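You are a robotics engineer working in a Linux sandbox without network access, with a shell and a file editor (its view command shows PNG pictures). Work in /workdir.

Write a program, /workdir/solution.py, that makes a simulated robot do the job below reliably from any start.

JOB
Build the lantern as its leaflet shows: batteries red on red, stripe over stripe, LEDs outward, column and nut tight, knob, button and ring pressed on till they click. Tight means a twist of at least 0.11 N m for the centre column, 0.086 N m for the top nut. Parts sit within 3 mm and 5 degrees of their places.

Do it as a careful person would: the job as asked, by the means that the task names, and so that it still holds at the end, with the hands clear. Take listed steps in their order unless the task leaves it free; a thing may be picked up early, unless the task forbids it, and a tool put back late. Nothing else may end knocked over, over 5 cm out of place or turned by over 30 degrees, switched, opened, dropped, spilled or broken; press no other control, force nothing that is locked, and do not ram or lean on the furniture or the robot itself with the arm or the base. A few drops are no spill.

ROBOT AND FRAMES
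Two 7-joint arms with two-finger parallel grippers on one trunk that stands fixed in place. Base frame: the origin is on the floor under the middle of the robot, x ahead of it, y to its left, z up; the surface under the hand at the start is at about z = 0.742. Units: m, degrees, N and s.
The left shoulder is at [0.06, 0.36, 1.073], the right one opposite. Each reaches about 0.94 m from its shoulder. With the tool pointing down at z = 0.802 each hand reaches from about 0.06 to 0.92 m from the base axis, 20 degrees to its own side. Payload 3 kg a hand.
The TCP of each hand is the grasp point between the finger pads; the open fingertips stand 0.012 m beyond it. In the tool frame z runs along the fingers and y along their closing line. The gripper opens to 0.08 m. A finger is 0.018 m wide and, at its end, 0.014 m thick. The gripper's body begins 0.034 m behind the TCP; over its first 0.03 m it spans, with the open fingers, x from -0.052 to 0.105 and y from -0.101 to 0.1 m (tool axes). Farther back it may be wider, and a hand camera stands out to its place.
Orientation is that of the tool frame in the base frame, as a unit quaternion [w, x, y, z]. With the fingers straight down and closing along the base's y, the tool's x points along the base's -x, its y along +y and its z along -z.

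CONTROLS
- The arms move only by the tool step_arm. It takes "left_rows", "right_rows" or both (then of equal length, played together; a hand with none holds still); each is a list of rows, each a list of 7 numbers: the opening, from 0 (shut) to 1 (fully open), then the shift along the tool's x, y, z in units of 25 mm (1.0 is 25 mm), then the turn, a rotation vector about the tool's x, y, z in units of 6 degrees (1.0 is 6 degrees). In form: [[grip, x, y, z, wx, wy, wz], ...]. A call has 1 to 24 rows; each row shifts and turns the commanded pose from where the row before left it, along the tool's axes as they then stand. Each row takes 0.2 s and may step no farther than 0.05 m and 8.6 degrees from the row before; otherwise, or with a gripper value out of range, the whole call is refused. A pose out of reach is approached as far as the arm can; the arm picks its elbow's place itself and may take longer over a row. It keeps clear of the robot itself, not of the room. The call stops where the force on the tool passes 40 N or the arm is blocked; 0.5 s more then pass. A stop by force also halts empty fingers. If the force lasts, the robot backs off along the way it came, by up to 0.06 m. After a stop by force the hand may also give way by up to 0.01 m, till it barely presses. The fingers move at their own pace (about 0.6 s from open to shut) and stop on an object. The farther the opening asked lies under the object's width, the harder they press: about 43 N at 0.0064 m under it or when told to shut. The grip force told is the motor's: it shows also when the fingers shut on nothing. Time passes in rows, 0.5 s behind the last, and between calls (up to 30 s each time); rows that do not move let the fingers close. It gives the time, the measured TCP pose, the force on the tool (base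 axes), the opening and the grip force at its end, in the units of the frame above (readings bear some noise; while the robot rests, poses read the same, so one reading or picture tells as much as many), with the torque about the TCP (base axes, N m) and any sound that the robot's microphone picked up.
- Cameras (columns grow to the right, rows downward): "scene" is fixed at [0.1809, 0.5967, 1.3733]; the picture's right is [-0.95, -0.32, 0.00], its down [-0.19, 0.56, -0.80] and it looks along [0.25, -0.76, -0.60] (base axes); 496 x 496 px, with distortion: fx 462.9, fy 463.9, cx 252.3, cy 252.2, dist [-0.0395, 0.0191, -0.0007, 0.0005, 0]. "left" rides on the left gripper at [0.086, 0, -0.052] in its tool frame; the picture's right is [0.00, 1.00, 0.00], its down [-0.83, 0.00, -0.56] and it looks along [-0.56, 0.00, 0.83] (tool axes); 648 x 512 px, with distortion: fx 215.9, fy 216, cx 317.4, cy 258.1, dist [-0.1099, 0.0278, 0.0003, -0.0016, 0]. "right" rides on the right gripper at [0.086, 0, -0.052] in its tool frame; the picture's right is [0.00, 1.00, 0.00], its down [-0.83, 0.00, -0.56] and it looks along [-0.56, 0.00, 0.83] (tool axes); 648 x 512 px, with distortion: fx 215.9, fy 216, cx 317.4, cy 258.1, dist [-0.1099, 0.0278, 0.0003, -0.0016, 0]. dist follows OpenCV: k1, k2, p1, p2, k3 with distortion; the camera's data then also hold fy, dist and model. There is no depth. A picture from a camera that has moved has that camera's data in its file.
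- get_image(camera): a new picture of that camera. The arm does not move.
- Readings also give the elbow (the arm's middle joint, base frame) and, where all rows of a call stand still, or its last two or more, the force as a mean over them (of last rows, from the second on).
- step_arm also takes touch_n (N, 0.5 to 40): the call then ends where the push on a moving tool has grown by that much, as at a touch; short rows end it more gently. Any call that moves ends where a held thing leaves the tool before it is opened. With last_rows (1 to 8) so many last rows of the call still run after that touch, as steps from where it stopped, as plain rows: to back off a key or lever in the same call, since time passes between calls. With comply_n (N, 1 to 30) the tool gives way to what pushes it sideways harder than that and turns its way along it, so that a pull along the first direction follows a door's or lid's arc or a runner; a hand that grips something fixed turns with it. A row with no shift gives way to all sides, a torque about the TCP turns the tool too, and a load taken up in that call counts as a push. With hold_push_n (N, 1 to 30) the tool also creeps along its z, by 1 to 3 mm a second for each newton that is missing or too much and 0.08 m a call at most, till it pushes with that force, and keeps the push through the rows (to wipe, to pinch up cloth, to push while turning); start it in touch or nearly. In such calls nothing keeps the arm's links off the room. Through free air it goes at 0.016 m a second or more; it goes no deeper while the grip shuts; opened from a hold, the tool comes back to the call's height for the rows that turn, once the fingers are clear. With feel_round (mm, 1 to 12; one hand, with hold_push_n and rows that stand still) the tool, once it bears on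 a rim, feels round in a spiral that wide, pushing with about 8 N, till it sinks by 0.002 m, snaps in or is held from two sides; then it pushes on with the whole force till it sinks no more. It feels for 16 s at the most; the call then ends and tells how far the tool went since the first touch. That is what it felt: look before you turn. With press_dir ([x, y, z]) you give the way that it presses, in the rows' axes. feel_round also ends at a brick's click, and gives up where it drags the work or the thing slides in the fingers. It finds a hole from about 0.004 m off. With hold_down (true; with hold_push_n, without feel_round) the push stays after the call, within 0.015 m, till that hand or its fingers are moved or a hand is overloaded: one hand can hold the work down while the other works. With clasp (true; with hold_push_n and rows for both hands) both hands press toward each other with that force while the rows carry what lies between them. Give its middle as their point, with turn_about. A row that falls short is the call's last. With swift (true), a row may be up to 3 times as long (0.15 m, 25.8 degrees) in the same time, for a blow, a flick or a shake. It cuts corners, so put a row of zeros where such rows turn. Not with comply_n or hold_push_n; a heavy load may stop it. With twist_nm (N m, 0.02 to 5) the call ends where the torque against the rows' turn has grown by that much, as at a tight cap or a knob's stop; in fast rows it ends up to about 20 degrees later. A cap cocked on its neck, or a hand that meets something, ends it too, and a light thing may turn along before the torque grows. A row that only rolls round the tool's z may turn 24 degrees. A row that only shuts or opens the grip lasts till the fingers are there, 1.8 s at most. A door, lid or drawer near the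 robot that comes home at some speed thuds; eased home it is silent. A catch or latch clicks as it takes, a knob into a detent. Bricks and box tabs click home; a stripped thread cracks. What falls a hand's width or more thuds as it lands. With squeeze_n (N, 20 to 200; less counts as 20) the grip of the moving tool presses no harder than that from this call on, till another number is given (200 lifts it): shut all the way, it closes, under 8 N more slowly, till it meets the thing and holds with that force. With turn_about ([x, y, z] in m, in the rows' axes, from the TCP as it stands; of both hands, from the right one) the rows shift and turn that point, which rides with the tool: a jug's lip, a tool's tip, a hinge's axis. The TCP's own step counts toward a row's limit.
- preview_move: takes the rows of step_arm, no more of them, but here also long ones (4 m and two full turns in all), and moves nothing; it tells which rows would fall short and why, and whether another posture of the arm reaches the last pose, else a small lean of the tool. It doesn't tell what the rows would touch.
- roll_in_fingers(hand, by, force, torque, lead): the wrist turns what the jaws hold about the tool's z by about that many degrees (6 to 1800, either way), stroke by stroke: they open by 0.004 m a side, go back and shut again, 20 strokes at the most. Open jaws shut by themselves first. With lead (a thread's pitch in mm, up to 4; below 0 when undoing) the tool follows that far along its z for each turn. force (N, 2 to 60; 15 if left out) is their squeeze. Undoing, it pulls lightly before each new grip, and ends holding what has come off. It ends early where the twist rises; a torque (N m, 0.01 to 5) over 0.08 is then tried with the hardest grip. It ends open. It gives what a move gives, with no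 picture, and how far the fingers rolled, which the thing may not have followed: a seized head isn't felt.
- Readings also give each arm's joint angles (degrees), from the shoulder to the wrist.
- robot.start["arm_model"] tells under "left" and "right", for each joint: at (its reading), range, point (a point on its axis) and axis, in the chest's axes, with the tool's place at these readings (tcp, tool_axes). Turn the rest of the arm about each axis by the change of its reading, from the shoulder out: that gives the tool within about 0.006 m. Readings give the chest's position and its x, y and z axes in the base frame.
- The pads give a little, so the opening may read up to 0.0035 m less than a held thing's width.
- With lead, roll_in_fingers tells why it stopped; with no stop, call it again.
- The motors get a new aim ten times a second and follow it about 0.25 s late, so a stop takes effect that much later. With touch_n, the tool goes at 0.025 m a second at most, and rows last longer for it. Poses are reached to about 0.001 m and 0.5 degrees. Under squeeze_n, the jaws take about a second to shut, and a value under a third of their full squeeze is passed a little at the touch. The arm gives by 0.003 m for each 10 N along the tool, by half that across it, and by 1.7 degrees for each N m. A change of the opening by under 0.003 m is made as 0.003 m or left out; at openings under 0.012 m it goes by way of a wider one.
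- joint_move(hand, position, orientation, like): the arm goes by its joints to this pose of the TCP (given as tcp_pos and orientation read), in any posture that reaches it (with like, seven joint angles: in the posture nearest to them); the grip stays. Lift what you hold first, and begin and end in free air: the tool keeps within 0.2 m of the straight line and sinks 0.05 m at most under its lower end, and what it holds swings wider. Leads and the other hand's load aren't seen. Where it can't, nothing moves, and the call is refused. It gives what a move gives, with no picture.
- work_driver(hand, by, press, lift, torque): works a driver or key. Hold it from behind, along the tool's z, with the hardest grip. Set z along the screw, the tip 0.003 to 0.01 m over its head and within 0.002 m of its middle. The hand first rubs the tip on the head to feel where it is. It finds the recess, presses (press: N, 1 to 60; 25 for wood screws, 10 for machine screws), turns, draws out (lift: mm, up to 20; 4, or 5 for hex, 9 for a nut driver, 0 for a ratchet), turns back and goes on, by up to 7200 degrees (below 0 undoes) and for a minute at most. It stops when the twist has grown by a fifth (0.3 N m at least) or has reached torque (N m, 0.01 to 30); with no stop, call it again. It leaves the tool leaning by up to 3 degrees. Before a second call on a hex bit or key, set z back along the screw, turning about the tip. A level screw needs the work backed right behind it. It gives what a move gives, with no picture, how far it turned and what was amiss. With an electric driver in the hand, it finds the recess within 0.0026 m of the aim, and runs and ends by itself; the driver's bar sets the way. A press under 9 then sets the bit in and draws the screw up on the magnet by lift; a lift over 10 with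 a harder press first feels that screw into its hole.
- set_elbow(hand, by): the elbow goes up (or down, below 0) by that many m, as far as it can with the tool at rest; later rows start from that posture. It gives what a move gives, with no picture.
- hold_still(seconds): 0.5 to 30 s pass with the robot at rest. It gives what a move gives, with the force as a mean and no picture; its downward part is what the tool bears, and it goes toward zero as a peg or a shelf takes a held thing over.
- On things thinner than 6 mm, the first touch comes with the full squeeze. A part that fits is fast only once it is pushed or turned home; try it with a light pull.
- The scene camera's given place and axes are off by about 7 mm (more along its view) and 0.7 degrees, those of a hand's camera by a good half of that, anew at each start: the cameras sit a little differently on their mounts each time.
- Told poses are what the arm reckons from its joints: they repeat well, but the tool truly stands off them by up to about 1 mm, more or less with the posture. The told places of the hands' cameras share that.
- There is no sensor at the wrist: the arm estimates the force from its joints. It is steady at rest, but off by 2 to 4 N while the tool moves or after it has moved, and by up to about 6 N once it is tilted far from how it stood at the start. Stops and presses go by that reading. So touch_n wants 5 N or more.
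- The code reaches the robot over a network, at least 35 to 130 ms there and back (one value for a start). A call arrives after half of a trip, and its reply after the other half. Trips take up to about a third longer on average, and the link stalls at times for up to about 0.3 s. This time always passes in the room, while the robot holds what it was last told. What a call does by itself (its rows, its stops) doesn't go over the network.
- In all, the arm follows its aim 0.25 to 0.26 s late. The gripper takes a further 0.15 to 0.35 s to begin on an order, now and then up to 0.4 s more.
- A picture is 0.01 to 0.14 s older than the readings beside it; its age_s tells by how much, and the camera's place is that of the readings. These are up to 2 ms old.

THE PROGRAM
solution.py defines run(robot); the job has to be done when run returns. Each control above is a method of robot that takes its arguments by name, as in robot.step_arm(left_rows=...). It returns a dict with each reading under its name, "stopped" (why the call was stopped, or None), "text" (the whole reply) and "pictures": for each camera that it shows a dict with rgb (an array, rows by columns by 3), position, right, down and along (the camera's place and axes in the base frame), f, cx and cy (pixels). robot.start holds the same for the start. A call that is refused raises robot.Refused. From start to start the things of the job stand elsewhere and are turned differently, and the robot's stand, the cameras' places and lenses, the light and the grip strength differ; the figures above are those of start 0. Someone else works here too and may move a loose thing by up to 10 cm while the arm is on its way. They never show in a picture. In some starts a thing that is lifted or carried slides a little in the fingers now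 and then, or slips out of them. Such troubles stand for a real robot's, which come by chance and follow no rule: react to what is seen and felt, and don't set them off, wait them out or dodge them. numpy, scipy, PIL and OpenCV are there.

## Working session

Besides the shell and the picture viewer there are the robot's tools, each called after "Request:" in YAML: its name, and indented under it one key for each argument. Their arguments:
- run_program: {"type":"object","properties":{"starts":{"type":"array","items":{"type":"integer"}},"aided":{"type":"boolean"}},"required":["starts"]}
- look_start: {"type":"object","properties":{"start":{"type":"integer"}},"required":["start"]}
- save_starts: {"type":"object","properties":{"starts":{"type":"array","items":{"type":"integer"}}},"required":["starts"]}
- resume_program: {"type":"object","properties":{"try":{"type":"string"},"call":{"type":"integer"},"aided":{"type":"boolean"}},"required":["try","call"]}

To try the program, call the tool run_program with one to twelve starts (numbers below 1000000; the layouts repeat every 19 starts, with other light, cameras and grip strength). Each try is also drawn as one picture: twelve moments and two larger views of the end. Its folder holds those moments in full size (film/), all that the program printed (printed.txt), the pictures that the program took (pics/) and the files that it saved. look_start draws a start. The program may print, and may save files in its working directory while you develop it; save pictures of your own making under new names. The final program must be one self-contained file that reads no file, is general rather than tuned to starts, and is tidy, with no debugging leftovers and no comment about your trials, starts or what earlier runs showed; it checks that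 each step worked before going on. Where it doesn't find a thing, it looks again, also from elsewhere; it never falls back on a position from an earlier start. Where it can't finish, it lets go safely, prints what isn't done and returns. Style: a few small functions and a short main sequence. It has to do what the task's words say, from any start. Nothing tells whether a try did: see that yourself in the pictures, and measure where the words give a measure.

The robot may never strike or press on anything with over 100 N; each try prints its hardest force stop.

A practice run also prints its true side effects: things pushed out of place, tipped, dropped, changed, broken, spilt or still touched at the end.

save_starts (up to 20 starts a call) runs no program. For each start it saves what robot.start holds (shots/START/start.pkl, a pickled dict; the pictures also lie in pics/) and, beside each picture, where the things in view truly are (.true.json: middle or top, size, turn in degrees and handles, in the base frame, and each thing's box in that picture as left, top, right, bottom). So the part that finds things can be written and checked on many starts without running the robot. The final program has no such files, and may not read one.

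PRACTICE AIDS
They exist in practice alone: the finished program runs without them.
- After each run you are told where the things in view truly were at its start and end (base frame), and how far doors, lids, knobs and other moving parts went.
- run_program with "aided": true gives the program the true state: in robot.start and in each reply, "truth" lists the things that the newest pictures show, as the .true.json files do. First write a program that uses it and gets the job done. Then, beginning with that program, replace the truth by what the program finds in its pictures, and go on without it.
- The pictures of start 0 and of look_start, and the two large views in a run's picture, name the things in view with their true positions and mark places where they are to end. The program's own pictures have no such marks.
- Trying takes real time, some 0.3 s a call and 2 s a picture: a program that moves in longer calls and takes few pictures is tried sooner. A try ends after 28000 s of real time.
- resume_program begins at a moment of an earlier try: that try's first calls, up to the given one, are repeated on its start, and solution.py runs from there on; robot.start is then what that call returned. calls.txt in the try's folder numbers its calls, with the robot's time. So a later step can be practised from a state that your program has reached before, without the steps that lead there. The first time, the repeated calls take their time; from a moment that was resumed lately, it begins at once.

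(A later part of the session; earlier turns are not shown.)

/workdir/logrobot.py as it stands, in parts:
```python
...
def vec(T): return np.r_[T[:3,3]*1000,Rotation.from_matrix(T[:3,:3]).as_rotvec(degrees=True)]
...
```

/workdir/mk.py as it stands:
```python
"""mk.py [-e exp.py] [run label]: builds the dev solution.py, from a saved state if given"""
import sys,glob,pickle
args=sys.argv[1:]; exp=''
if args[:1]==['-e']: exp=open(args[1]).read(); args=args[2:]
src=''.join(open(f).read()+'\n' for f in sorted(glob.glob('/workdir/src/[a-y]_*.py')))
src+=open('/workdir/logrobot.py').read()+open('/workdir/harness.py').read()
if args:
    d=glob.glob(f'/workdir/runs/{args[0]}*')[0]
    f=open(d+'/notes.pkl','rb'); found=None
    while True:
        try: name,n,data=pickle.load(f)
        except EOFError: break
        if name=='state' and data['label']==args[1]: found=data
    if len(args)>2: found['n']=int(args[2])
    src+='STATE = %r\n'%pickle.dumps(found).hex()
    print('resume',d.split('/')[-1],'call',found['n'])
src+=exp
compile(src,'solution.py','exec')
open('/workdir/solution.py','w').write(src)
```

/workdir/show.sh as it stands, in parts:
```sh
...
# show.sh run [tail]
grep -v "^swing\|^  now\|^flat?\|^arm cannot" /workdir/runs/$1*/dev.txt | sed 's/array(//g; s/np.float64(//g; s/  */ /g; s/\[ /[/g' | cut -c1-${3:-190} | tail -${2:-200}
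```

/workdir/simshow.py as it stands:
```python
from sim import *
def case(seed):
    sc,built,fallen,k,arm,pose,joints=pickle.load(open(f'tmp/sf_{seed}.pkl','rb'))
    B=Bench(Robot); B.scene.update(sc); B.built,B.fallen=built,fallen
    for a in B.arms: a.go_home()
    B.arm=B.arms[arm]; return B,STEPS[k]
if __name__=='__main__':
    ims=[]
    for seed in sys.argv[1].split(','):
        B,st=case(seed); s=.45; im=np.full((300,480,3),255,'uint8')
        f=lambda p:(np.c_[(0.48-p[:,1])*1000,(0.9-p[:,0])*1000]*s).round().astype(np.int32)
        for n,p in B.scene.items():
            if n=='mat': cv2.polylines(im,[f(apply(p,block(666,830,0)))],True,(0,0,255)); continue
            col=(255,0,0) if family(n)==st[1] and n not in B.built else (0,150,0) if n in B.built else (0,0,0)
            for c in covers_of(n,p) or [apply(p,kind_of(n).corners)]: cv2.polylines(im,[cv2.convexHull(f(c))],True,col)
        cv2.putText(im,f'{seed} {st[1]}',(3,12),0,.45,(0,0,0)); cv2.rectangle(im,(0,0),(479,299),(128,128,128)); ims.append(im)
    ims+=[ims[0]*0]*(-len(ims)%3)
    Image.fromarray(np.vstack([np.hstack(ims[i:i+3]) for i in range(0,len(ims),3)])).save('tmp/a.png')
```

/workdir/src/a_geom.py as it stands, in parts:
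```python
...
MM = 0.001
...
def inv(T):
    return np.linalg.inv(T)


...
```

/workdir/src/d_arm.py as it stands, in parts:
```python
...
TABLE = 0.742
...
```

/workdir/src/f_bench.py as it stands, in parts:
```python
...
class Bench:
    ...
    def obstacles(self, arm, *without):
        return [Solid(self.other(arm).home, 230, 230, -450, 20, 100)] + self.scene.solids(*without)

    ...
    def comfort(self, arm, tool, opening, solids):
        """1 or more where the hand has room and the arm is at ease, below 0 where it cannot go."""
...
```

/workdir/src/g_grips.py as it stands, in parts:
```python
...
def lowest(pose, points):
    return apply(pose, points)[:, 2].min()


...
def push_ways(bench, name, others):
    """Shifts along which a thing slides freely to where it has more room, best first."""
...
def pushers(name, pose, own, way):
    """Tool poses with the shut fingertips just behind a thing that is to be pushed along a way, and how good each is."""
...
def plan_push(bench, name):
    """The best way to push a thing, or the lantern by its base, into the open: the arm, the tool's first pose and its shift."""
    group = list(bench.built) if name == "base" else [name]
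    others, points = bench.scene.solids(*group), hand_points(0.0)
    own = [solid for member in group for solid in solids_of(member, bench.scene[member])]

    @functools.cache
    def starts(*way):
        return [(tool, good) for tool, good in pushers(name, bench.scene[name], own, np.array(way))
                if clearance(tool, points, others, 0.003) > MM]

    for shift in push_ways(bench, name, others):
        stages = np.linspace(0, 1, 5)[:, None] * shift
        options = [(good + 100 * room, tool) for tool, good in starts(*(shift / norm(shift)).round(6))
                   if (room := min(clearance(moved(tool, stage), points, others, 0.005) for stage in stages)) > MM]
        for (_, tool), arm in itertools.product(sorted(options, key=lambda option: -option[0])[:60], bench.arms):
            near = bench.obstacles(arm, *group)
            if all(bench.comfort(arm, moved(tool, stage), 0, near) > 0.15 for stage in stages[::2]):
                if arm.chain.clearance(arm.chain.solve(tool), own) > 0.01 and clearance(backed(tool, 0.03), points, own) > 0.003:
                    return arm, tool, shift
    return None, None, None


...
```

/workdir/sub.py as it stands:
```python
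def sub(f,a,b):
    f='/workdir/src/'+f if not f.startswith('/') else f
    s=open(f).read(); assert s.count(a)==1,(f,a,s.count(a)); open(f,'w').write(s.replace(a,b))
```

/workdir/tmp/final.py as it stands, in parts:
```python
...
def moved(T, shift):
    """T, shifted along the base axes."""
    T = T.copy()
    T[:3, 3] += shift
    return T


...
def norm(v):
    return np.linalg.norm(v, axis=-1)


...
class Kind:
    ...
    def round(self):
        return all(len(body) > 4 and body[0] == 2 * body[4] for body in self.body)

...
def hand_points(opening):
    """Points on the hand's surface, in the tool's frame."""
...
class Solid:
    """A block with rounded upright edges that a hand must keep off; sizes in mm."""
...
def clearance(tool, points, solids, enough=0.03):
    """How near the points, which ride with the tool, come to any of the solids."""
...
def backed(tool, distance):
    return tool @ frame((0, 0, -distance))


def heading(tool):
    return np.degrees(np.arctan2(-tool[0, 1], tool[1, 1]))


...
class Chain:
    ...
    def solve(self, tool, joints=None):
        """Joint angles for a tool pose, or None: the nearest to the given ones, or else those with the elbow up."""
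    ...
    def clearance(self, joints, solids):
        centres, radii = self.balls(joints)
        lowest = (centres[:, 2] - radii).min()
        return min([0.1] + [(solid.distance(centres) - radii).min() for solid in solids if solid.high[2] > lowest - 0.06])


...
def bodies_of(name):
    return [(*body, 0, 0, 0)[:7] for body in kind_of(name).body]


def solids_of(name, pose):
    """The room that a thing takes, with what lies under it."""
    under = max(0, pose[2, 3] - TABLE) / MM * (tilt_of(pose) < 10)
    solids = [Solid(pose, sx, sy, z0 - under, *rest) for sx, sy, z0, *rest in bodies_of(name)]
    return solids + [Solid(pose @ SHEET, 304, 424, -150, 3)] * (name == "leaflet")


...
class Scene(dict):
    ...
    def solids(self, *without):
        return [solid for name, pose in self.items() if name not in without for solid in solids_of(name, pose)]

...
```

```bash
cd /workdir && export OMP_NUM_THREADS=1 OPENBLAS_NUM_THREADS=1 && cat > t.py <<'E'
from simshow import *
for seed in (1153,1156,1163,1200):
    B,st=case(seed); name='base'
    group=list(B.built); others,points=B.scene.solids(*group),hand_points(0.0)
    own=[s for m in group for s in solids_of(m,B.scene[m])]
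    ways=push_ways(B,name,others); print(seed,len(ways),vec(B.scene['base'])[[0,1,5]],vec(inv(B.scene['base'])@B.scene['nut'])[:3])
    for shift in ways[:4]:
        st=list(pushers(name,B.scene[name],own,shift/norm(shift)))
        ok=[(t,g) for t,g in st if clearance(t,points,others,.003)>MM]
        stages=np.linspace(0,1,5)[:,None]*shift
        ok2=[t for t,g in ok if min(clearance(moved(t,s),points,others,.005) for s in stages)>MM]
        print('  ',(shift*1000).round(),len(st),len(ok),len(ok2))
        for t in ok2[:6]:
            print('      lean',round(np.degrees(np.arccos(min(1,-t[2,2])))),round(heading(t)),'low',round((lowest(t,points)-TABLE)*1000),[[round(B.comfort(a,moved(t,s),0,B.obstacles(a,*group)),2) for s in stages[::2]] for a in B.arms],[a.chain.solve(t) is not None and round(a.chain.clearance(a.chain.solve(t),own),3) for a in B.arms],round(clearance(backed(t,.03),points,own),3))
E
python3 t.py | sed 's/np.float64//g' | cut -c1-200; python3 simshow.py 1153,1156,1163,1200
```

```text
1153 9 [580.89 -53.46  89.42] [-21.93 -66.37  11.  ]
   [-90.   1.   0.] 9 1 1
      lean 48 -134 low -9 [[-9.0, -9.0, -9.0], [-9.0, -9.0, -9.0]] [False, False] 0.025
   [-120.    1.    0.] 9 1 1
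      lean 48 -134 low -9 [[-9.0, -9.0, -9.0], [-9.0, -9.0, -9.0]] [False, False] 0.025
   [-60.   1.   0.] 9 1 1
      lean 48 -134 low -9 [[-9.0, -9.0, -9.0], [-9.0, -9.0, -9.0]] [False, False] 0.025
   [ 1. 90.  0.] 9 5 5
      lean 45 89 low -5 [[-9.0, -9.0, -9.0], [-9.0, -9.0, -9.0]] [False, (0.094)] 0.025
      lean 48 76 low -9 [[-9.0, -9.0, -9.0], [-9.0, -9.0, -9.0]] [(0.094), (0.091)] 0.025
      lean 48 102 low -9 [[-9.0, -9.0, -9.0], [-9.0, -9.0, -9.0]] [False, (0.095)] 0.025
      lean 48 42 low -9 [[-9.0, -9.0, -9.0], [-9.0, -9.0, -9.0]] [(0.097), (0.093)] 0.025
      lean 45 59 low -5 [[-9.0, -9.0, -9.0], [-9.0, -9.0, -9.0]] [(0.092), (0.088)] 0.026
1156 3 [630. -70.  -0.] [25.82 72.99 11.  ]
   [-120.    0.    0.] 9 9 6
      lean 45 180 low -5 [[-9.0, -9.0, -9.0], [-9.0, -9.0, -9.0]] [False, False] 0.025
      lean 48 167 low -9 [[-9.0, -9.0, -9.0], [-9.0, -9.0, -9.0]] [False, False] 0.025
      lean 48 -167 low -9 [[-9.0, -9.0, -9.0], [-9.0, -9.0, -9.0]] [False, False] 0.025
      lean 48 133 low -9 [[-9.0, -9.0, -9.0], [-9.0, -9.0, -9.0]] [False, False] 0.025
      lean 45 150 low -5 [[-9.0, -9.0, -9.0], [-9.0, -9.0, -9.0]] [False, False] 0.026
      lean 48 163 low -9 [[-9.0, -9.0, -9.0], [-9.0, -9.0, -9.0]] [False, False] 0.026
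   [-90.   0.   0.] 9 9 9
      lean 45 180 low -5 [[-9.0, -9.0, -9.0], [-9.0, -9.0, -9.0]] [False, False] 0.025
      lean 48 167 low -9 [[-9.0, -9.0, -9.0], [-9.0, -9.0, -9.0]] [False, False] 0.025
      lean 48 -167 low -9 [[-9.0, -9.0, -9.0], [-9.0, -9.0, -9.0]] [False, False] 0.025
      lean 45 -150 low -5 [[-9.0, -9.0, -9.0], [-9.0, -9.0, -9.0]] [False, False] 0.026
      lean 48 -163 low -9 [[-9.0, -9.0, -9.0], [-9.0, -9.0, -9.0]] [False, False] 0.026
      lean 48 -133 low -9 [[-9.0, -9.0, -9.0], [-9.0, -9.0, -9.0]] [False, False] 0.025
   [-60.   0.   0.] 9 9 9
      lean 45 180 low -5 [[-9.0, -9.0, -9.0], [-9.0, -9.0, -9.0]] [False, False] 0.025
      lean 48 167 low -9 [[-9.0, -9.0, -9.0], [-9.0, -9.0, -9.0]] [False, False] 0.025
      lean 48 -167 low -9 [[-9.0, -9.0, -9.0], [-9.0, -9.0, -9.0]] [False, False] 0.025
      lean 45 -150 low -5 [[-9.0, -9.0, -9.0], [-9.0, -9.0, -9.0]] [False, False] 0.026
      lean 48 -163 low -9 [[-9.0, -9.0, -9.0], [-9.0, -9.0, -9.0]] [False, False] 0.026
      lean 48 -133 low -9 [[-9.0, -9.0, -9.0], [-9.0, -9.0, -9.0]] [False, False] 0.025
1163 12 [510. -90.  -0.] [-69.28 -18.9    0.  ]
   [60.  0.  0.] 9 9 9
      lean 45 0 low -5 [[-9.0, -9.0, -9.0], [-9.0, -9.0, -9.0]] [(0.094), (0.092)] 0.025
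      lean 48 -13 low -9 [[-9.0, -9.0, -9.0], [-9.0, -9.0, -9.0]] [(0.09), (0.095)] 0.025
      lean 48 13 low -9 [[-9.0, -9.0, -9.0], [-9.0, -9.0, -9.0]] [(0.095), (0.095)] 0.025
      lean 45 30 low -5 [[-9.0, -9.0, -9.0], [-9.0, -9.0, -9.0]] [(0.094), (0.094)] 0.026
      lean 48 17 low -9 [[-9.0, -9.0, -9.0], [-9.0, -9.0, -9.0]] [0.1, (0.098)] 0.026
      lean 48 47 low -9 [[-9.0, -9.0, -9.0], [-9.0, -9.0, -9.0]] [(0.099), (0.099)] 0.025
   [ 0. 90.  0.] 9 7 7
      lean 45 90 low -5 [[-9.0, -9.0, -9.0], [-9.0, -9.0, -9.0]] [False, (0.094)] 0.025
      lean 48 77 low -9 [[-9.0, -9.0, -9.0], [-9.0, -9.0, -9.0]] [(0.092), (0.09)] 0.025
      lean 48 103 low -9 [[-9.0, -9.0, -9.0], [-9.0, -9.0, -9.0]] [False, (0.094)] 0.025
      lean 48 107 low -9 [[-9.0, -9.0, -9.0], [-9.0, -9.0, -9.0]] [False, 0.1] 0.026
      lean 48 43 low -9 [[-9.0, -9.0, -9.0], [-9.0, -9.0, -9.0]] [(0.096), (0.094)] 0.025
      lean 45 60 low -5 [[-9.0, -9.0, -9.0], [-9.0, -9.0, -9.0]] [(0.09), (0.088)] 0.026
   [90.  0.  0.] 9 9 4
      lean 48 47 low -9 [[-9.0, -9.0, -9.0], [-9.0, -9.0, -9.0]] [(0.099), (0.099)] 0.025
      lean 48 -47 low -9 [[-9.0, -9.0, -9.0], [-9.0, -9.0, -9.0]] [(0.094), (0.099)] 0.025
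      lean 45 -30 low -5 [[-9.0, -9.0, -9.0], [-9.0, -9.0, -9.0]] [(0.088), (0.094)] 0.026
      lean 48 -17 low -9 [[-9.0, -9.0, -9.0], [-9.0, -9.0, -9.0]] [0.1, (0.099)] 0.026
   [ 0. 60.  0.] 9 7 7
      lean 45 90 low -5 [[-9.0, -9.0, -9.0], [-9.0, -9.0, -9.0]] [False, (0.094)] 0.025
      lean 48 77 low -9 [[-9.0, -9.0, -9.0], [-9.0, -9.0, -9.0]] [(0.092), (0.09)] 0.025
      lean 48 103 low -9 [[-9.0, -9.0, -9.0], [-9.0, -9.0, -9.0]] [False, (0.094)] 0.025
      lean 48 107 low -9 [[-9.0, -9.0, -9.0], [-9.0, -9.0, -9.0]] [False, 0.1] 0.026
      lean 48 43 low -9 [[-9.0, -9.0, -9.0], [-9.0, -9.0, -9.0]] [(0.096), (0.094)] 0.025
      lean 45 60 low -5 [[-9.0, -9.0, -9.0], [-9.0, -9.0, -9.0]] [(0.09), (0.088)] 0.026
1200 8 [ 460.   70. -120.] [-67.56  23.21   0.  ]
   [-45. -78.  -0.] 9 3 1
      lean 48 -73 low -9 [[-9.0, -9.0, -9.0], [-9.0, -9.0, -9.0]] [(0.093), (0.093)] 0.025
   [ -60. -104.   -0.] 9 3 1
      lean 48 -73 low -9 [[-9.0, -9.0, -9.0], [-9.0, -9.0, -9.0]] [(0.093), (0.093)] 0.025
   [-30. -52.  -0.] 9 3 3
      lean 48 -73 low -9 [[-9.0, -9.0, -9.0], [-9.0, -9.0, -9.0]] [(0.093), (0.093)] 0.025
      lean 45 -150 low -5 [[-9.0, -9.0, -9.0], [-9.0, -9.0, -9.0]] [(0.091), False] 0.026
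      lean 48 -137 low -9 [[-9.0, -9.0, -9.0], [-9.0, -9.0, -9.0]] [0.1, False] 0.026
   [-78.  45.   0.] 9 2 2
      lean 48 137 low -9 [[-9.0, -9.0, -9.0], [-9.0, -9.0, -9.0]] [(0.091), (0.092)] 0.025
      lean 48 133 low -9 [[-9.0, -9.0, -9.0], [-9.0, -9.0, -9.0]] [(0.097), 0.1] 0.026
```

View /workdir/tmp/a.png

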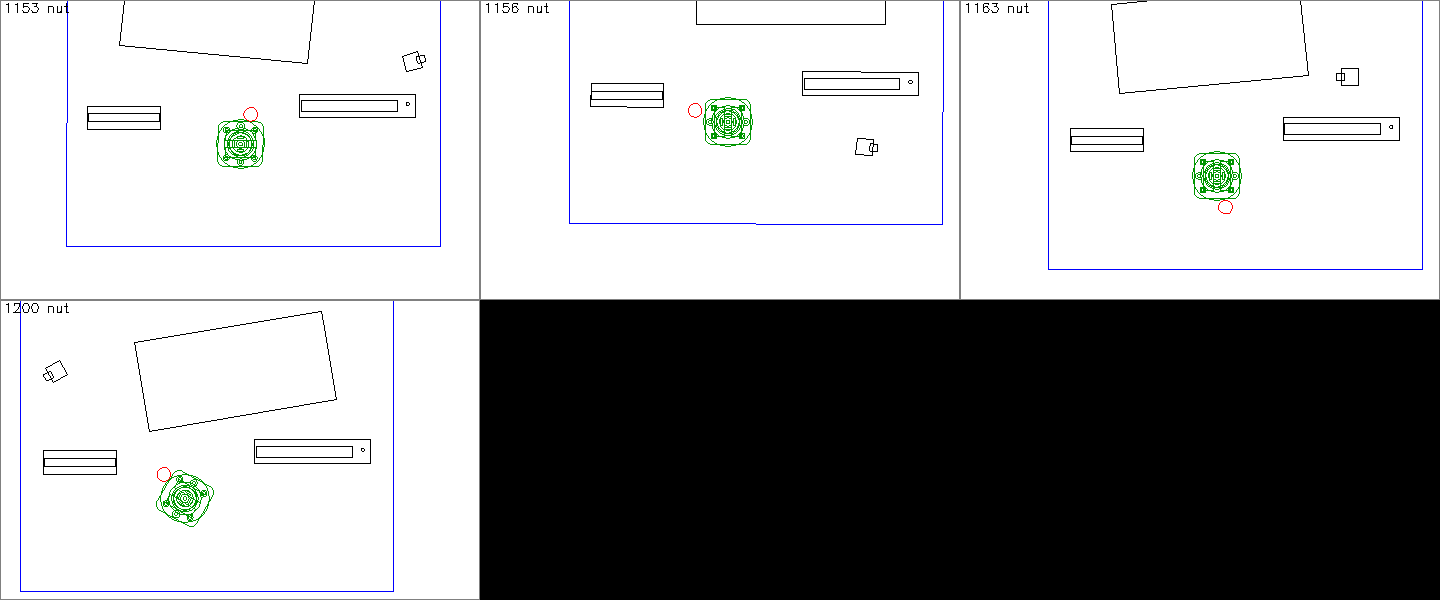

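```bash
cd /workdir && export OMP_NUM_THREADS=1 OPENBLAS_NUM_THREADS=1 && cat > t.py <<'E'
from sub import sub
sub('g_grips.py','''    own = [solid for member in group for solid in solids_of(member, bench.scene[member])]
''','''    own = [Solid(bench.scene[member], *body) for member in group for body in bodies_of(member)]
    shadow = [solid for member in group for solid in solids_of(member, bench.scene[member])]
''')
sub('g_grips.py','''                if clearance(tool, points, others, 0.003) > MM]
''','''                if clearance(tool, points, others, 0.003) > MM and clearance(backed(tool, 0.025), points, shadow) > 0.003]
''')
sub('g_grips.py','''                if arm.chain.clearance(arm.chain.solve(tool), own) > 0.01 and clearance(backed(tool, 0.03), points, own) > 0.003:
''','''                if arm.chain.clearance(arm.chain.solve(tool), shadow) > 0.01:
''')
E
python3 t.py && python3 sim.py 1153,1156,1163,1200,1258,1108,1194,1178 0 0.1
```

```text
1153 ok 62s 11 DROP:deck(0) s:button DROP:board3(90) s:board3 s:retainer DROP:nut(180) s:nut? p:nut? p:base s:nut*2
1156 FAIL nut: no hand can get at the nut 72s 8 s:base s:battery1 s:knob DROP:hood(0) DROP:nut(179) s:nut? p:nut? p:base?
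1200 ok 76s 11 s:base s:hood noway s:ring DROP:battery1(0) DROP:globe(0) DROP:hood(0) DROP:nut(0) s:nut? p:nut? p:base
1258 ok 24s 9 s:base s:nut s:ring DROP:button(180) s:button*2 DROP:nut(0) DROP:ring(99) s:ring
1108 ok 47s 15 s:base s:hood s:ring s:deck DROP:board4(90) DROP:board1(90) s:board4? p:board4 s:board1? p:board1 s:board1? p:base s:board1 DROP:rod2(89) DROP:rod4(89)
1163 ok 159s 19 s:base s:nut s:ring s:battery1 DROP:button(0) DROP:rod2(89) DROP:nut(0) s:nut? p:nut? p:base DROP:nut(180) s:nut? p:nut s:nut? p:nut s:nut*2 DROP:ring(0) s:ring
1194 FAIL battery: no hand can get at the battery 10s 6 s:base s:battery1 DROP:battery1(89) s:battery1? p:battery1? p:base?
1178 ok 35s 12 s:base DROP:battery2(90) s:battery2 DROP:deck(0) DROP:knob(180) s:knob*2 DROP:board3(90) s:board3? p:board3? p:base DROP:globe(0)
```

```bash
cd /workdir && export OMP_NUM_THREADS=1 OPENBLAS_NUM_THREADS=1 && timeout 570 python3 sim.py 1007 1045 0 | cut -c1-150
```

```text
1008 ok 11s 0 
1007 ok 15s 2 s:base s:battery2
1009 ok 11s 0 
1010 ok 17s 4 s:base s:hood noway s:ring
1011 ok 17s 3 s:base s:nut s:ring
1012 ok 20s 3 s:base s:nut s:battery2
1013 ok 23s 5 s:base s:hood s:ring s:deck s:retainer
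1014 ok 15s 3 s:base s:ring s:battery1
1015 ok 21s 3 s:base s:hood s:retainer
1016 ok 20s 2 s:base s:knob
1017 ok 14s 2 s:base s:battery2
1018 ok 20s 4 s:base s:ring s:battery2 s:knob
1019 ok 14s 1 s:battery2
1021 ok 13s 1 s:base
1020 ok 23s 2 s:button s:retainer
1022 ok 14s 2 s:battery1 s:battery2
1023 ok 15s 3 s:base s:battery1 s:knob
1024 ok 12s 1 s:base
1025 ok 13s 1 s:base
1026 ok 15s 2 s:base s:battery2
1027 ok 12s 0 
1028 ok 12s 0 
1029 ok 18s 4 s:base s:hood noway s:ring
1030 ok 16s 3 s:base s:nut s:ring
1031 ok 19s 3 s:base s:nut s:battery2
1032 ok 23s 5 s:base s:hood s:ring s:deck s:retainer
1033 ok 13s 3 s:base s:ring s:battery1
1034 ok 17s 2 s:base s:retainer
1035 ok 20s 2 s:base s:knob
1036 ok 14s 2 s:base s:battery2
1037 ok 20s 4 s:base s:ring s:battery2 s:knob
1038 ok 14s 1 s:battery2
1040 ok 13s 1 s:base
1039 ok 22s 2 s:button s:retainer
1041 ok 15s 3 s:base s:battery1 s:battery2
1042 ok 15s 3 s:base s:battery1 s:knob
1043 ok 13s 1 s:base
1044 ok 14s 1 s:base
```

```bash
cd /workdir && cp -r src old/src_043 && python3 mk.py && python3 final.py tmp/final.py && wc tmp/final.py
```

```text
undefined set() lines 1837 longest 142
 1837 11951 93408 tmp/final.py
```

Request:
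run_program:
  starts: [71,81,83,88,89,90,91,92,93,94]
  aided: true

```text
start 71: the program ran to its end; ended at 2259 s after 896 calls; force stops 0; side effects: none; picture: runs/043_start71/film.png
truly, at the start (base frame, m): lantern base middle [0.505, -0.177, 0.752], turned 4.0 degrees; battery middle [0.668, -0.054, 0.759], turned -106.0 degrees; battery middle [0.389, -0.152, 0.759], turned -160.0 degrees; lantern deck middle [0.358, 0.157, 0.768], turned 120.0 degrees; led board middle [0.591, 0.218, 0.783], turned -90.0 degrees; led board middle [0.589, 0.176, 0.783], turned -90.0 degrees; led board middle [0.589, 0.134, 0.783], turned -90.0 degrees; led board middle [0.589, 0.092, 0.783], turned -90.0 degrees; guard rod middle [0.615, -0.26, 0.794], turned -90.0 degrees; guard rod middle [0.615, -0.302, 0.794], turned -90.0 degrees; guard rod middle [0.615, -0.344, 0.794], turned -90.0 degrees; guard rod middle [0.615, -0.386, 0.794], turned -90.0 degrees; board retainer middle [0.617, -0.182, 0.749], turned -35.0 degrees; clear globe middle [0.784, -0.437, 0.788], turned 129.0 degrees; lantern hood middle [0.409, -0.467, 0.756], turned -10.0 degrees; dimmer knob middle [0.723, 0.155, 0.749], turned -163.0 degrees
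truly, at the end (base frame, m): lantern base middle [0.42, -0.021, 0.752], turned -6.0 degrees; lantern deck middle [0.42, -0.022, 0.778], turned -6.0 degrees; led board middle [0.421, -0.009, 0.827], turned 174.0 degrees; led board middle [0.407, -0.02, 0.827], turned -96.0 degrees; guard rod middle [0.454, 0.006, 0.834], turned -141.0 degrees; guard rod middle [0.393, 0.012, 0.834], turned -51.0 degrees; guard rod middle [0.386, -0.049, 0.834], turned 39.0 degrees; board retainer middle [0.42, -0.022, 0.863], turned -26.0 degrees; clear globe middle [0.421, -0.022, 0.834], turned 140.0 degrees; lantern hood middle [0.42, -0.022, 0.887], turned 46.0 degrees; dimmer knob middle [0.416, -0.061, 0.795], turned 147.0 degrees; switch button middle [0.424, 0.018, 0.795], turned 166.0 degrees; centre column middle [0.42, -0.021, 0.837], turned -63.0 degrees; top nut middle [0.42, -0.021, 0.907], turned -49.0 degrees; hanging ring middle [0.42, -0.021, 0.94], turned -7.0 degrees
ALL DONE

start 81: the program ran to its end; ended at 1565 s after 599 calls; force stops 1, the hardest at 40 N; side effects: none; picture: runs/043_start81/film.png
truly, at the start (base frame, m): lantern base middle [0.572, -0.14, 0.752], turned 79.0 degrees; battery middle [0.487, 0.315, 0.759], turned -52.0 degrees; battery middle [0.66, -0.028, 0.759], turned 9.0 degrees; lantern deck middle [0.533, 0.166, 0.768], turned -168.0 degrees; led board middle [0.641, 0.318, 0.783], turned -90.0 degrees; led board middle [0.639, 0.276, 0.783], turned -90.0 degrees; led board middle [0.639, 0.234, 0.783], turned -90.0 degrees; led board middle [0.639, 0.192, 0.783], turned -90.0 degrees; guard rod middle [0.665, -0.16, 0.794], turned -90.0 degrees; guard rod middle [0.665, -0.202, 0.794], turned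 -90.0 degrees; guard rod middle [0.665, -0.244, 0.794], turned -90.0 degrees; guard rod middle [0.665, -0.286, 0.794], turned -90.0 degrees; board retainer middle [0.583, -0.326, 0.749], turned -125.0 degrees; clear globe middle [0.56, 0.017, 0.788], turned -141.0 degrees; lantern hood middle [0.452, -0.355, 0.756], turned 115.0 degrees; dimmer knob middle [0.456, 0.046, 0.749], turned -85.0 degrees
truly, at the end (base frame, m): lantern base middle [0.468, -0.139, 0.752], turned 87.0 degrees; lantern deck middle [0.468, -0.139, 0.778], turned 87.0 degrees; led board middle [0.483, -0.14, 0.827], turned 87.0 degrees; led board middle [0.469, -0.126, 0.827], turned 177.0 degrees; guard rod middle [0.439, -0.107, 0.834], turned -48.0 degrees; guard rod middle [0.435, -0.169, 0.834], turned 43.0 degrees; guard rod middle [0.5, -0.11, 0.834], turned -47.0 degrees; board retainer middle [0.468, -0.139, 0.863], turned -129.0 degrees; clear globe middle [0.468, -0.14, 0.834], turned -158.0 degrees; lantern hood middle [0.468, -0.139, 0.887], turned 136.0 degrees; dimmer knob middle [0.508, -0.141, 0.795], turned -106.0 degrees; switch button middle [0.428, -0.137, 0.795], turned 19.0 degrees; centre column middle [0.468, -0.139, 0.837], turned -73.0 degrees; top nut middle [0.468, -0.139, 0.907], turned -71.0 degrees; hanging ring middle [0.468, -0.139, 0.94], turned -93.0 degrees
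ALL DONE

start 83: the program ran to its end; ended at 1708 s after 656 calls; force stops 0; side effects: none; picture: runs/043_start83/film.png
truly, at the start (base frame, m): lantern base middle [0.482, -0.254, 0.752], turned 3.0 degrees; battery middle [0.624, -0.018, 0.759], turned -82.0 degrees; battery middle [0.703, 0.173, 0.759], turned -28.0 degrees; lantern deck middle [0.489, -0.002, 0.768], turned -63.0 degrees; led board middle [0.591, 0.168, 0.783], turned -90.0 degrees; led board middle [0.589, 0.126, 0.783], turned -90.0 degrees; led board middle [0.589, 0.084, 0.783], turned -90.0 degrees; led board middle [0.589, 0.042, 0.783], turned -90.0 degrees; guard rod middle [0.615, -0.31, 0.794], turned -90.0 degrees; guard rod middle [0.615, -0.352, 0.794], turned -90.0 degrees; guard rod middle [0.615, -0.394, 0.794], turned -90.0 degrees; guard rod middle [0.615, -0.436, 0.794], turned -90.0 degrees; board retainer middle [0.364, -0.51, 0.749], turned -101.0 degrees; clear globe middle [0.717, -0.551, 0.788], turned 79.0 degrees; lantern hood middle [0.5, -0.482, 0.756], turned 111.0 degrees; dimmer knob middle [0.345, 0.119, 0.749], turned 142.0 degrees
truly, at the end (base frame, m): lantern base middle [0.429, -0.149, 0.752], turned -9.0 degrees; lantern deck middle [0.429, -0.15, 0.778], turned -9.0 degrees; guard rod middle [0.404, -0.114, 0.834], turned -54.0 degrees; lantern hood middle [0.429, -0.15, 0.887], turned 160.0 degrees; dimmer knob middle [0.423, -0.189, 0.795], turned 162.0 degrees; centre column middle [0.429, -0.149, 0.837], turned -71.0 degrees; top nut middle [0.429, -0.149, 0.907], turned 33.0 degrees; hanging ring middle [0.429, -0.149, 0.94], turned -10.0 degrees
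ALL DONE

start 88: the program ran to its end; ended at 1790 s after 739 calls; force stops 1, the hardest at 40 N; side effects: none; picture: runs/043_start88/film.png
truly, at the start (base frame, m): lantern base middle [0.383, -0.009, 0.752], turned -70.0 degrees; battery middle [0.513, -0.011, 0.759], turned -4.0 degrees; battery middle [0.59, 0.079, 0.759], turned 51.0 degrees; lantern deck middle [0.357, 0.164, 0.768], turned -92.0 degrees; led board middle [0.541, 0.218, 0.783], turned -90.0 degrees; led board middle [0.539, 0.176, 0.783], turned -90.0 degrees; led board middle [0.539, 0.134, 0.783], turned -90.0 degrees; led board middle [0.539, 0.092, 0.783], turned -90.0 degrees; guard rod middle [0.565, -0.26, 0.794], turned -90.0 degrees; guard rod middle [0.565, -0.302, 0.794], turned -90.0 degrees; guard rod middle [0.565, -0.344, 0.794], turned -90.0 degrees; guard rod middle [0.565, -0.386, 0.794], turned -90.0 degrees; board retainer middle [0.358, -0.335, 0.749], turned -8.0 degrees; clear globe middle [0.707, -0.425, 0.788], turned -82.0 degrees; lantern hood middle [0.499, -0.155, 0.756], turned 166.0 degrees; dimmer knob middle [0.52, -0.285, 0.749], turned -135.0 degrees
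truly, at the end (base frame, m): lantern base middle [0.383, -0.011, 0.752], turned -71.0 degrees; lantern deck middle [0.382, -0.011, 0.778], turned -71.0 degrees; led board middle [0.397, -0.006, 0.827], turned 109.0 degrees; led board middle [0.377, 0.003, 0.827], turned -161.0 degrees; led board middle [0.368, -0.015, 0.827], turned -71.0 degrees; guard rod middle [0.402, 0.028, 0.834], turned -116.0 degrees; guard rod middle [0.363, -0.05, 0.834], turned 144.0 degrees; guard rod middle [0.343, 0.009, 0.834], turned 154.0 degrees; clear globe middle [0.383, -0.01, 0.834], turned -30.0 degrees; lantern hood middle [0.383, -0.01, 0.887], turned -177.0 degrees; dimmer knob middle [0.345, -0.024, 0.795], turned 63.0 degrees; switch button middle [0.42, 0.002, 0.795], turned 140.0 degrees; centre column middle [0.383, -0.011, 0.837], turned -34.0 degrees; top nut middle [0.383, -0.011, 0.907], turned -146.0 degrees; hanging ring middle [0.383, -0.011, 0.94], turned -72.0 degrees
ALL DONE

start 89: the program ran to its end; ended at 1486 s after 543 calls; force stops 0; side effects: none; picture: runs/043_start89/film.png
truly, at the start (base frame, m): lantern base middle [0.58, -0.054, 0.752], turned 89.0 degrees; battery middle [0.565, 0.155, 0.759], turned 63.0 degrees; battery middle [0.552, 0.065, 0.759], turned 151.0 degrees; lantern deck middle [0.436, 0.031, 0.768], turned 163.0 degrees; led board middle [0.641, 0.268, 0.783], turned -90.0 degrees; led board middle [0.639, 0.226, 0.783], turned -90.0 degrees; led board middle [0.639, 0.184, 0.783], turned -90.0 degrees; led board middle [0.639, 0.142, 0.783], turned -90.0 degrees; guard rod middle [0.665, -0.21, 0.794], turned -90.0 degrees; guard rod middle [0.665, -0.252, 0.794], turned -90.0 degrees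; guard rod middle [0.665, -0.294, 0.794], turned -90.0 degrees; guard rod middle [0.665, -0.336, 0.794], turned -90.0 degrees; board retainer middle [0.708, -0.115, 0.749], turned 86.0 degrees; clear globe middle [0.419, -0.155, 0.788], turned -64.0 degrees; lantern hood middle [0.575, -0.303, 0.756], turned -97.0 degrees; dimmer knob middle [0.617, 0.024, 0.749], turned 102.0 degrees
truly, at the end (base frame, m): lantern base middle [0.582, -0.057, 0.752], turned 81.0 degrees; lantern deck middle [0.582, -0.057, 0.778], turned 81.0 degrees; led board middle [0.597, -0.059, 0.827], turned 81.0 degrees; led board middle [0.57, -0.055, 0.827], turned -99.0 degrees; led board middle [0.585, -0.044, 0.827], turned 171.0 degrees; guard rod middle [0.557, -0.021, 0.834], turned -54.0 degrees; guard rod middle [0.547, -0.082, 0.834], turned 36.0 degrees; guard rod middle [0.618, -0.031, 0.834], turned -55.0 degrees; board retainer middle [0.582, -0.057, 0.863], turned 92.0 degrees; clear globe middle [0.582, -0.058, 0.834], turned -44.0 degrees; lantern hood middle [0.582, -0.057, 0.887], turned -75.0 degrees; dimmer knob middle [0.622, -0.063, 0.795], turned -133.0 degrees; switch button middle [0.543, -0.05, 0.795], turned 168.0 degrees; centre column middle [0.582, -0.057, 0.837], turned -81.0 degrees; top nut middle [0.582, -0.057, 0.907], turned -74.0 degrees; hanging ring middle [0.582, -0.057, 0.94], turned -99.0 degrees
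ALL DONE

start 90: the program ran to its end; ended at 1479 s after 570 calls; force stops 0; side effects: none; picture: runs/043_start90/film.png
truly, at the start (base frame, m): lantern base middle [0.505, -0.177, 0.752], turned 4.0 degrees; battery middle [0.669, -0.053, 0.759], turned -106.0 degrees; battery middle [0.389, -0.152, 0.759], turned -160.0 degrees; lantern deck middle [0.358, 0.157, 0.768], turned 120.0 degrees; led board middle [0.591, 0.218, 0.783], turned -90.0 degrees; led board middle [0.589, 0.176, 0.783], turned -90.0 degrees; led board middle [0.589, 0.134, 0.783], turned -90.0 degrees; led board middle [0.589, 0.092, 0.783], turned -90.0 degrees; guard rod middle [0.615, -0.26, 0.794], turned -90.0 degrees; guard rod middle [0.615, -0.302, 0.794], turned -90.0 degrees; guard rod middle [0.615, -0.344, 0.794], turned -90.0 degrees; guard rod middle [0.615, -0.386, 0.794], turned -90.0 degrees; board retainer middle [0.617, -0.182, 0.749], turned -35.0 degrees; clear globe middle [0.784, -0.436, 0.788], turned 129.0 degrees; lantern hood middle [0.409, -0.467, 0.756], turned -10.0 degrees; dimmer knob middle [0.723, 0.155, 0.749], turned -163.0 degrees
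truly, at the end (base frame, m): lantern base middle [0.419, -0.023, 0.752], turned -2.0 degrees; lantern deck middle [0.419, -0.023, 0.778], turned -2.0 degrees; led board middle [0.432, -0.023, 0.827], turned 88.0 degrees; led board middle [0.419, -0.01, 0.827], turned 178.0 degrees; led board middle [0.404, -0.022, 0.827], turned -92.0 degrees; guard rod middle [0.451, 0.007, 0.834], turned -138.0 degrees; guard rod middle [0.389, 0.009, 0.834], turned -47.0 degrees; guard rod middle [0.387, -0.052, 0.834], turned 43.0 degrees; clear globe middle [0.419, -0.023, 0.834], turned 140.0 degrees; lantern hood middle [0.419, -0.023, 0.887], turned 47.0 degrees; dimmer knob middle [0.417, -0.063, 0.795], turned 151.0 degrees; switch button middle [0.42, 0.017, 0.795], turned 168.0 degrees; centre column middle [0.419, -0.023, 0.837], turned -67.0 degrees; top nut middle [0.419, -0.023, 0.907], turned -36.0 degrees; hanging ring middle [0.419, -0.023, 0.94], turned -2.0 degrees
ALL DONE

start 91: the program ran to its end; ended at 1519 s after 557 calls; force stops 0; side effects: none; picture: runs/043_start91/film.png
truly, at the start (base frame, m): lantern base middle [0.579, -0.057, 0.752], turned -14.0 degrees; battery middle [0.479, 0.035, 0.759], turned 98.0 degrees; battery middle [0.627, 0.15, 0.759], turned -165.0 degrees; lantern deck middle [0.49, 0.154, 0.768], turned 27.0 degrees; led board middle [0.691, 0.268, 0.783], turned -90.0 degrees; led board middle [0.689, 0.226, 0.783], turned -90.0 degrees; led board middle [0.689, 0.184, 0.783], turned -90.0 degrees; led board middle [0.689, 0.142, 0.783], turned -90.0 degrees; guard rod middle [0.715, -0.21, 0.794], turned -90.0 degrees; guard rod middle [0.715, -0.252, 0.794], turned -90.0 degrees; guard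 rod middle [0.715, -0.294, 0.794], turned -90.0 degrees; guard rod middle [0.715, -0.336, 0.794], turned -90.0 degrees; board retainer middle [0.445, -0.105, 0.749], turned -6.0 degrees; clear globe middle [0.648, -0.213, 0.788], turned 172.0 degrees; lantern hood middle [0.529, -0.263, 0.756], turned 8.0 degrees; dimmer knob middle [0.612, 0.233, 0.749], turned -130.0 degrees
truly, at the end (base frame, m): lantern base middle [0.579, -0.054, 0.752], turned -21.0 degrees; lantern deck middle [0.579, -0.054, 0.778], turned -21.0 degrees; led board middle [0.575, -0.067, 0.827], turned -21.0 degrees; led board middle [0.567, -0.05, 0.827], turned -111.0 degrees; guard rod middle [0.619, -0.037, 0.834], turned -156.0 degrees; guard rod middle [0.561, -0.015, 0.834], turned -66.0 degrees; guard rod middle [0.539, -0.072, 0.834], turned 35.0 degrees; clear globe middle [0.579, -0.054, 0.834], turned -178.0 degrees; lantern hood middle [0.579, -0.054, 0.887], turned 20.0 degrees; dimmer knob middle [0.565, -0.092, 0.795], turned 119.0 degrees; switch button middle [0.594, -0.017, 0.795], turned 160.0 degrees; centre column middle [0.579, -0.054, 0.837], turned -73.0 degrees; top nut middle [0.579, -0.054, 0.907], turned 153.0 degrees; hanging ring middle [0.579, -0.054, 0.94], turned -21.0 degrees
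ALL DONE

start 92: the program ran to its end; ended at 1719 s after 735 calls; force stops 0; side effects: none; picture: runs/043_start92/film.png
truly, at the start (base frame, m): lantern base middle [0.713, -0.131, 0.752], turned -12.0 degrees; battery middle [0.469, 0.087, 0.759], turned -90.0 degrees; battery middle [0.831, 0.127, 0.759], turned -142.0 degrees; lantern deck middle [0.565, 0.047, 0.768], turned -11.0 degrees; led board middle [0.691, 0.218, 0.783], turned -90.0 degrees; led board middle [0.689, 0.176, 0.783], turned -90.0 degrees; led board middle [0.689, 0.134, 0.783], turned -90.0 degrees; led board middle [0.689, 0.092, 0.783], turned -90.0 degrees; guard rod middle [0.715, -0.26, 0.794], turned -90.0 degrees; guard rod middle [0.715, -0.302, 0.794], turned -90.0 degrees; guard rod middle [0.715, -0.344, 0.794], turned -90.0 degrees; guard rod middle [0.715, -0.386, 0.794], turned -90.0 degrees; board retainer middle [0.569, -0.149, 0.749], turned -55.0 degrees; clear globe middle [0.782, -0.516, 0.788], turned 71.0 degrees; lantern hood middle [0.553, -0.516, 0.756], turned -174.0 degrees; dimmer knob middle [0.767, -0.252, 0.749], turned -130.0 degrees
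truly, at the end (base frame, m): lantern base middle [0.63, -0.069, 0.752], turned -4.0 degrees; lantern deck middle [0.63, -0.069, 0.778], turned -4.0 degrees; clear globe middle [0.629, -0.069, 0.834], turned 106.0 degrees; lantern hood middle [0.629, -0.069, 0.887], turned -134.0 degrees; dimmer knob middle [0.627, -0.109, 0.795], turned -65.0 degrees; centre column middle [0.63, -0.069, 0.837], turned -72.0 degrees; top nut middle [0.63, -0.069, 0.907], turned -31.0 degrees; hanging ring middle [0.63, -0.069, 0.94], turned -6.0 degrees
ALL DONE

start 93: the program ran to its end; ended at 1446 s after 577 calls; force stops 0; side effects: none; picture: runs/043_start93/film.png
truly, at the start (base frame, m): lantern base middle [0.517, -0.094, 0.752], turned 40.0 degrees; battery middle [0.698, 0.176, 0.759], turned -100.0 degrees; battery middle [0.492, -0.22, 0.759], turned 138.0 degrees; lantern deck middle [0.481, 0.153, 0.768], turned 136.0 degrees; led board middle [0.641, 0.268, 0.783], turned -90.0 degrees; led board middle [0.639, 0.226, 0.783], turned -90.0 degrees; led board middle [0.639, 0.184, 0.783], turned -90.0 degrees; led board middle [0.639, 0.142, 0.783], turned -90.0 degrees; guard rod middle [0.665, -0.21, 0.794], turned -90.0 degrees; guard rod middle [0.665, -0.252, 0.794], turned -90.0 degrees; guard rod middle [0.665, -0.294, 0.794], turned -90.0 degrees; guard rod middle [0.665, -0.336, 0.794], turned -90.0 degrees; board retainer middle [0.367, -0.21, 0.749], turned 106.0 degrees; clear globe middle [0.607, -0.413, 0.788], turned 100.0 degrees; lantern hood middle [0.403, -0.413, 0.756], turned 104.0 degrees; dimmer knob middle [0.693, 0.03, 0.749], turned 35.0 degrees
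truly, at the end (base frame, m): lantern base middle [0.469, -0.011, 0.752], turned 27.0 degrees; lantern deck middle [0.468, -0.011, 0.778], turned 27.0 degrees; led board middle [0.462, 0.0, 0.827], turned -153.0 degrees; guard rod middle [0.482, 0.03, 0.834], turned -109.0 degrees; guard rod middle [0.427, 0.002, 0.834], turned -18.0 degrees; clear globe middle [0.468, -0.012, 0.834], turned 144.0 degrees; lantern hood middle [0.468, -0.011, 0.887], turned 158.0 degrees; dimmer knob middle [0.486, -0.047, 0.795], turned 2.0 degrees; switch button middle [0.451, 0.024, 0.795], turned 179.0 degrees; centre column middle [0.469, -0.011, 0.837], turned -64.0 degrees; top nut middle [0.469, -0.011, 0.907], turned -60.0 degrees; hanging ring middle [0.469, -0.011, 0.94], turned 28.0 degrees
ALL DONE

start 94: the program ran to its end; ended at 1942 s after 752 calls; force stops 1, the hardest at 116 N; side effects: none; picture: runs/043_start94/film.png
truly, at the start (base frame, m): lantern base middle [0.563, 0.032, 0.752], turned -77.0 degrees; battery middle [0.78, 0.283, 0.759], turned 15.0 degrees; battery middle [0.388, 0.333, 0.759], turned -16.0 degrees; lantern deck middle [0.513, 0.384, 0.768], turned 86.0 degrees; led board middle [0.591, 0.368, 0.783], turned -90.0 degrees; led board middle [0.589, 0.326, 0.783], turned -90.0 degrees; led board middle [0.589, 0.284, 0.783], turned -90.0 degrees; led board middle [0.589, 0.242, 0.783], turned -90.0 degrees; guard rod middle [0.615, -0.11, 0.794], turned -90.0 degrees; guard rod middle [0.615, -0.152, 0.794], turned -90.0 degrees; guard rod middle [0.615, -0.194, 0.794], turned -90.0 degrees; guard rod middle [0.615, -0.236, 0.794], turned -90.0 degrees; board retainer middle [0.559, -0.164, 0.749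], turned -61.0 degrees; clear globe middle [0.426, -0.353, 0.788], turned 166.0 degrees; lantern hood middle [0.349, -0.198, 0.756], turned 14.0 degrees; dimmer knob middle [0.344, 0.019, 0.749], turned -143.0 degrees
truly, at the end (base frame, m): lantern base middle [0.429, -0.021, 0.752], turned -97.0 degrees; lantern deck middle [0.429, -0.021, 0.778], turned -97.0 degrees; led board middle [0.43, -0.008, 0.827], turned 173.0 degrees; led board middle [0.416, -0.019, 0.827], turned -97.0 degrees; guard rod middle [0.463, 0.006, 0.834], turned -128.0 degrees; guard rod middle [0.402, 0.014, 0.834], turned -37.0 degrees; guard rod middle [0.394, -0.047, 0.834], turned 143.0 degrees; board retainer middle [0.429, -0.02, 0.863], turned -100.0 degrees; clear globe middle [0.428, -0.02, 0.834], turned -154.0 degrees; lantern hood middle [0.429, -0.02, 0.887], turned 22.0 degrees; dimmer knob middle [0.389, -0.016, 0.795], turned -106.0 degrees; switch button middle [0.468, -0.026, 0.795], turned -113.0 degrees; centre column middle [0.429, -0.021, 0.837], turned -76.0 degrees; top nut middle [0.429, -0.021, 0.907], turned 145.0 degrees; hanging ring middle [0.429, -0.021, 0.94], turned -97.0 degrees
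ALL DONE
```

```bash
cd /workdir && cat rep.py chk.py | head -60; python3 rep.py 043 | cut -c1-220; for s in 94 81 88; do echo == $s; grep -n -i "force\|blocked" runs/043_start$s/calls.txt | head -5; ls runs/043_start$s; done
```

```text
import sys,glob,re
from dev import readlog
for d in sorted(glob.glob(f'runs/{sys.argv[1]}*')):
    T=open(d+'/dev.txt').read().split('\n'); r=d.split('/')[-1]
    ev=[l[10:].replace('slipped out of the fingers','DROP').replace('has to be found again','again').replace('is not where it was','MOVED').replace('was missed by the fingers','MISS') for l in T if l.startswith('lost:')]
    ex=[l.split()[0]+' '+l.split()[1] for l in T if re.match('push |NO WAY|REFUSED|lantern searched|table ',l)]
    pecks=sum(l.startswith('lower') for l in T); L=readlog(r)
    odd={l[:70] for n,kw,x in L[1:] for l in x['text'].split('\n') if 'leant' in l or 'passed its limit' in l or 'blocked' in l}|{x.get('heard') for n,kw,x in L[1:]}-{None,'snap'}
    print(r,[l for l in T if l.startswith('==')][-1][9:],'pecks',pecks,ev,ex,odd or '')
"""worst true offsets of the built parts in the lantern's frame, over all pictures after their step"""
from dev import *
P={'battery':('battery 2',[(0,19.3,5,0),(0,-19.3,5,0)]),'lantern deck':('deck',[(0,0,10,0)]),'switch button':('button',[(0,40,46,None)]),'dimmer knob':('knob',[(0,-40,46,None)]),
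'led board':('board 4',[(-15,0,50,-90),(0,-15,50,0),(15,0,50,90),(0,15,50,180)]),'centre column':('column',[(0,0,7,None)]),'board retainer':('retainer',[(0,0,114,None)]),'clear globe':('globe',[(0,0,46,None)]),
'guard rod':('rod 4',[(x,y,46,None) for x,y in SOCKETS]),'lantern hood':('hood',[(0,0,131,None)]),'top nut':('nut',[(0,0,159,None)]),'hanging ring':('ring 2',[(0,0,174.5,None)])}
for d in sorted(glob.glob(f'runs/{sys.argv[1]}*')):
    r=d.split('/')[-1]; L=readlog(r); S={x['label']:n for k,n,x in notes(r) if k=='state'}; line=''
    for name,(label,places) in P.items():
        if label not in S: line+=f' {name}:not done'; break
        E=[]
        for n,kw,x in L[S[label]:]:
            T=x.get('truth',[]) if n=='get_image' else []; b=[t for t in T if t['name']=='lantern base']
            for t in T:
                if b and t['name']==name:
                    p=apply(inv(frame((*b[0]['centre'][:2],TABLE),b[0]['yaw'])),[*t['centre'][:2],t['foot_top_z'][0]])*1000
                    k=int(np.argmin([norm(p[:2]-q[:2]) for q in places])); q=places[k]
                    E.append((k,norm(p[:2]-q[:2]),p[2]-q[2],t['tilt'],0 if q[3] is None else wrap(t['yaw']-b[0]['yaw']-q[3])))
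        if not E: line+=f' {name}:unseen'; continue
        E=np.array(E); m=np.abs(E).max(0)
        if m[1]>2.7 or m[2]>1.6 or m[3]>2 or m[4]>3 or len(set(E[:,0]))<len(places): line+=f' {name}: seen {len(set(E[:,0]))} xy {m[1]:.1f} z {m[2]:.1f} tilt {m[3]:.0f} yaw {m[4]:.0f};'
    print(r,line or 'ok')
043_start71 ring 2 call 893 t 2253 cpu 243 pecks 19 ['board 2 DROP', 'board 2 again', 'board 2 again', 'board 2 MISS', 'board 2 again', 'board 2 DROP', 'board 2 again', 'board 2 again', 'retainer DROP'] ['table base', 'p
043_start81 ring 2 call 596 t 1559 cpu 40 pecks 26 [] ['table base', 'table nut', 'table battery', 'table knob'] {'stopped in row 3 (left hand): the force on the tool passed its limit a'}
043_start83 ring 2 call 653 t 1701 cpu 47 pecks 34 [] ['table base', 'table ring', 'table battery', 'table button', 'table nut'] 
043_start88 ring 2 call 736 t 1785 cpu 85 pecks 31 ['button MOVED', 'board 1 DROP', 'board 1 again', 'board 1 again', 'board 1 again'] ['table battery', 'table knob', 'push board', 'push board', 'table board'] {'stopped 
043_start89 ring 2 call 540 t 1480 cpu 40 pecks 20 [] ['table button', 'table retainer'] 
043_start90 ring 2 call 567 t 1473 cpu 33 pecks 23 [] ['table base', 'table ring'] 
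043_start91 ring 2 call 554 t 1513 cpu 41 pecks 21 ['button MOVED'] ['table battery', 'table battery'] 
043_start92 ring 2 call 731 t 1711 cpu 49 pecks 38 ['rod 4 DROP'] ['table base', 'table battery', 'table button', 'table knob', 'table knob', 'table board', 'table nut'] {'thud'}
043_start93 ring 2 call 574 t 1440 cpu 48 pecks 23 [] ['table base'] 
043_start94 ring 2 call 749 t 1936 cpu 91 pecks 27 ['battery 1 DROP', 'board 2 DROP', 'board 2 MISS', 'board 2 again', 'rod 4 DROP', 'rod 4 DROP'] ['table base', 'table button', 'table board', 'table hood'] {'thud', 'sto
== 94
calls.txt
dev.txt
film
film.png
log.pkl
notes.pkl
pics
printed.txt
solution.py
== 81
calls.txt
dev.txt
film
film.png
log.pkl
notes.pkl
pics
printed.txt
solution.py
== 88
calls.txt
dev.txt
film
film.png
log.pkl
notes.pkl
pics
printed.txt
solution.py
```

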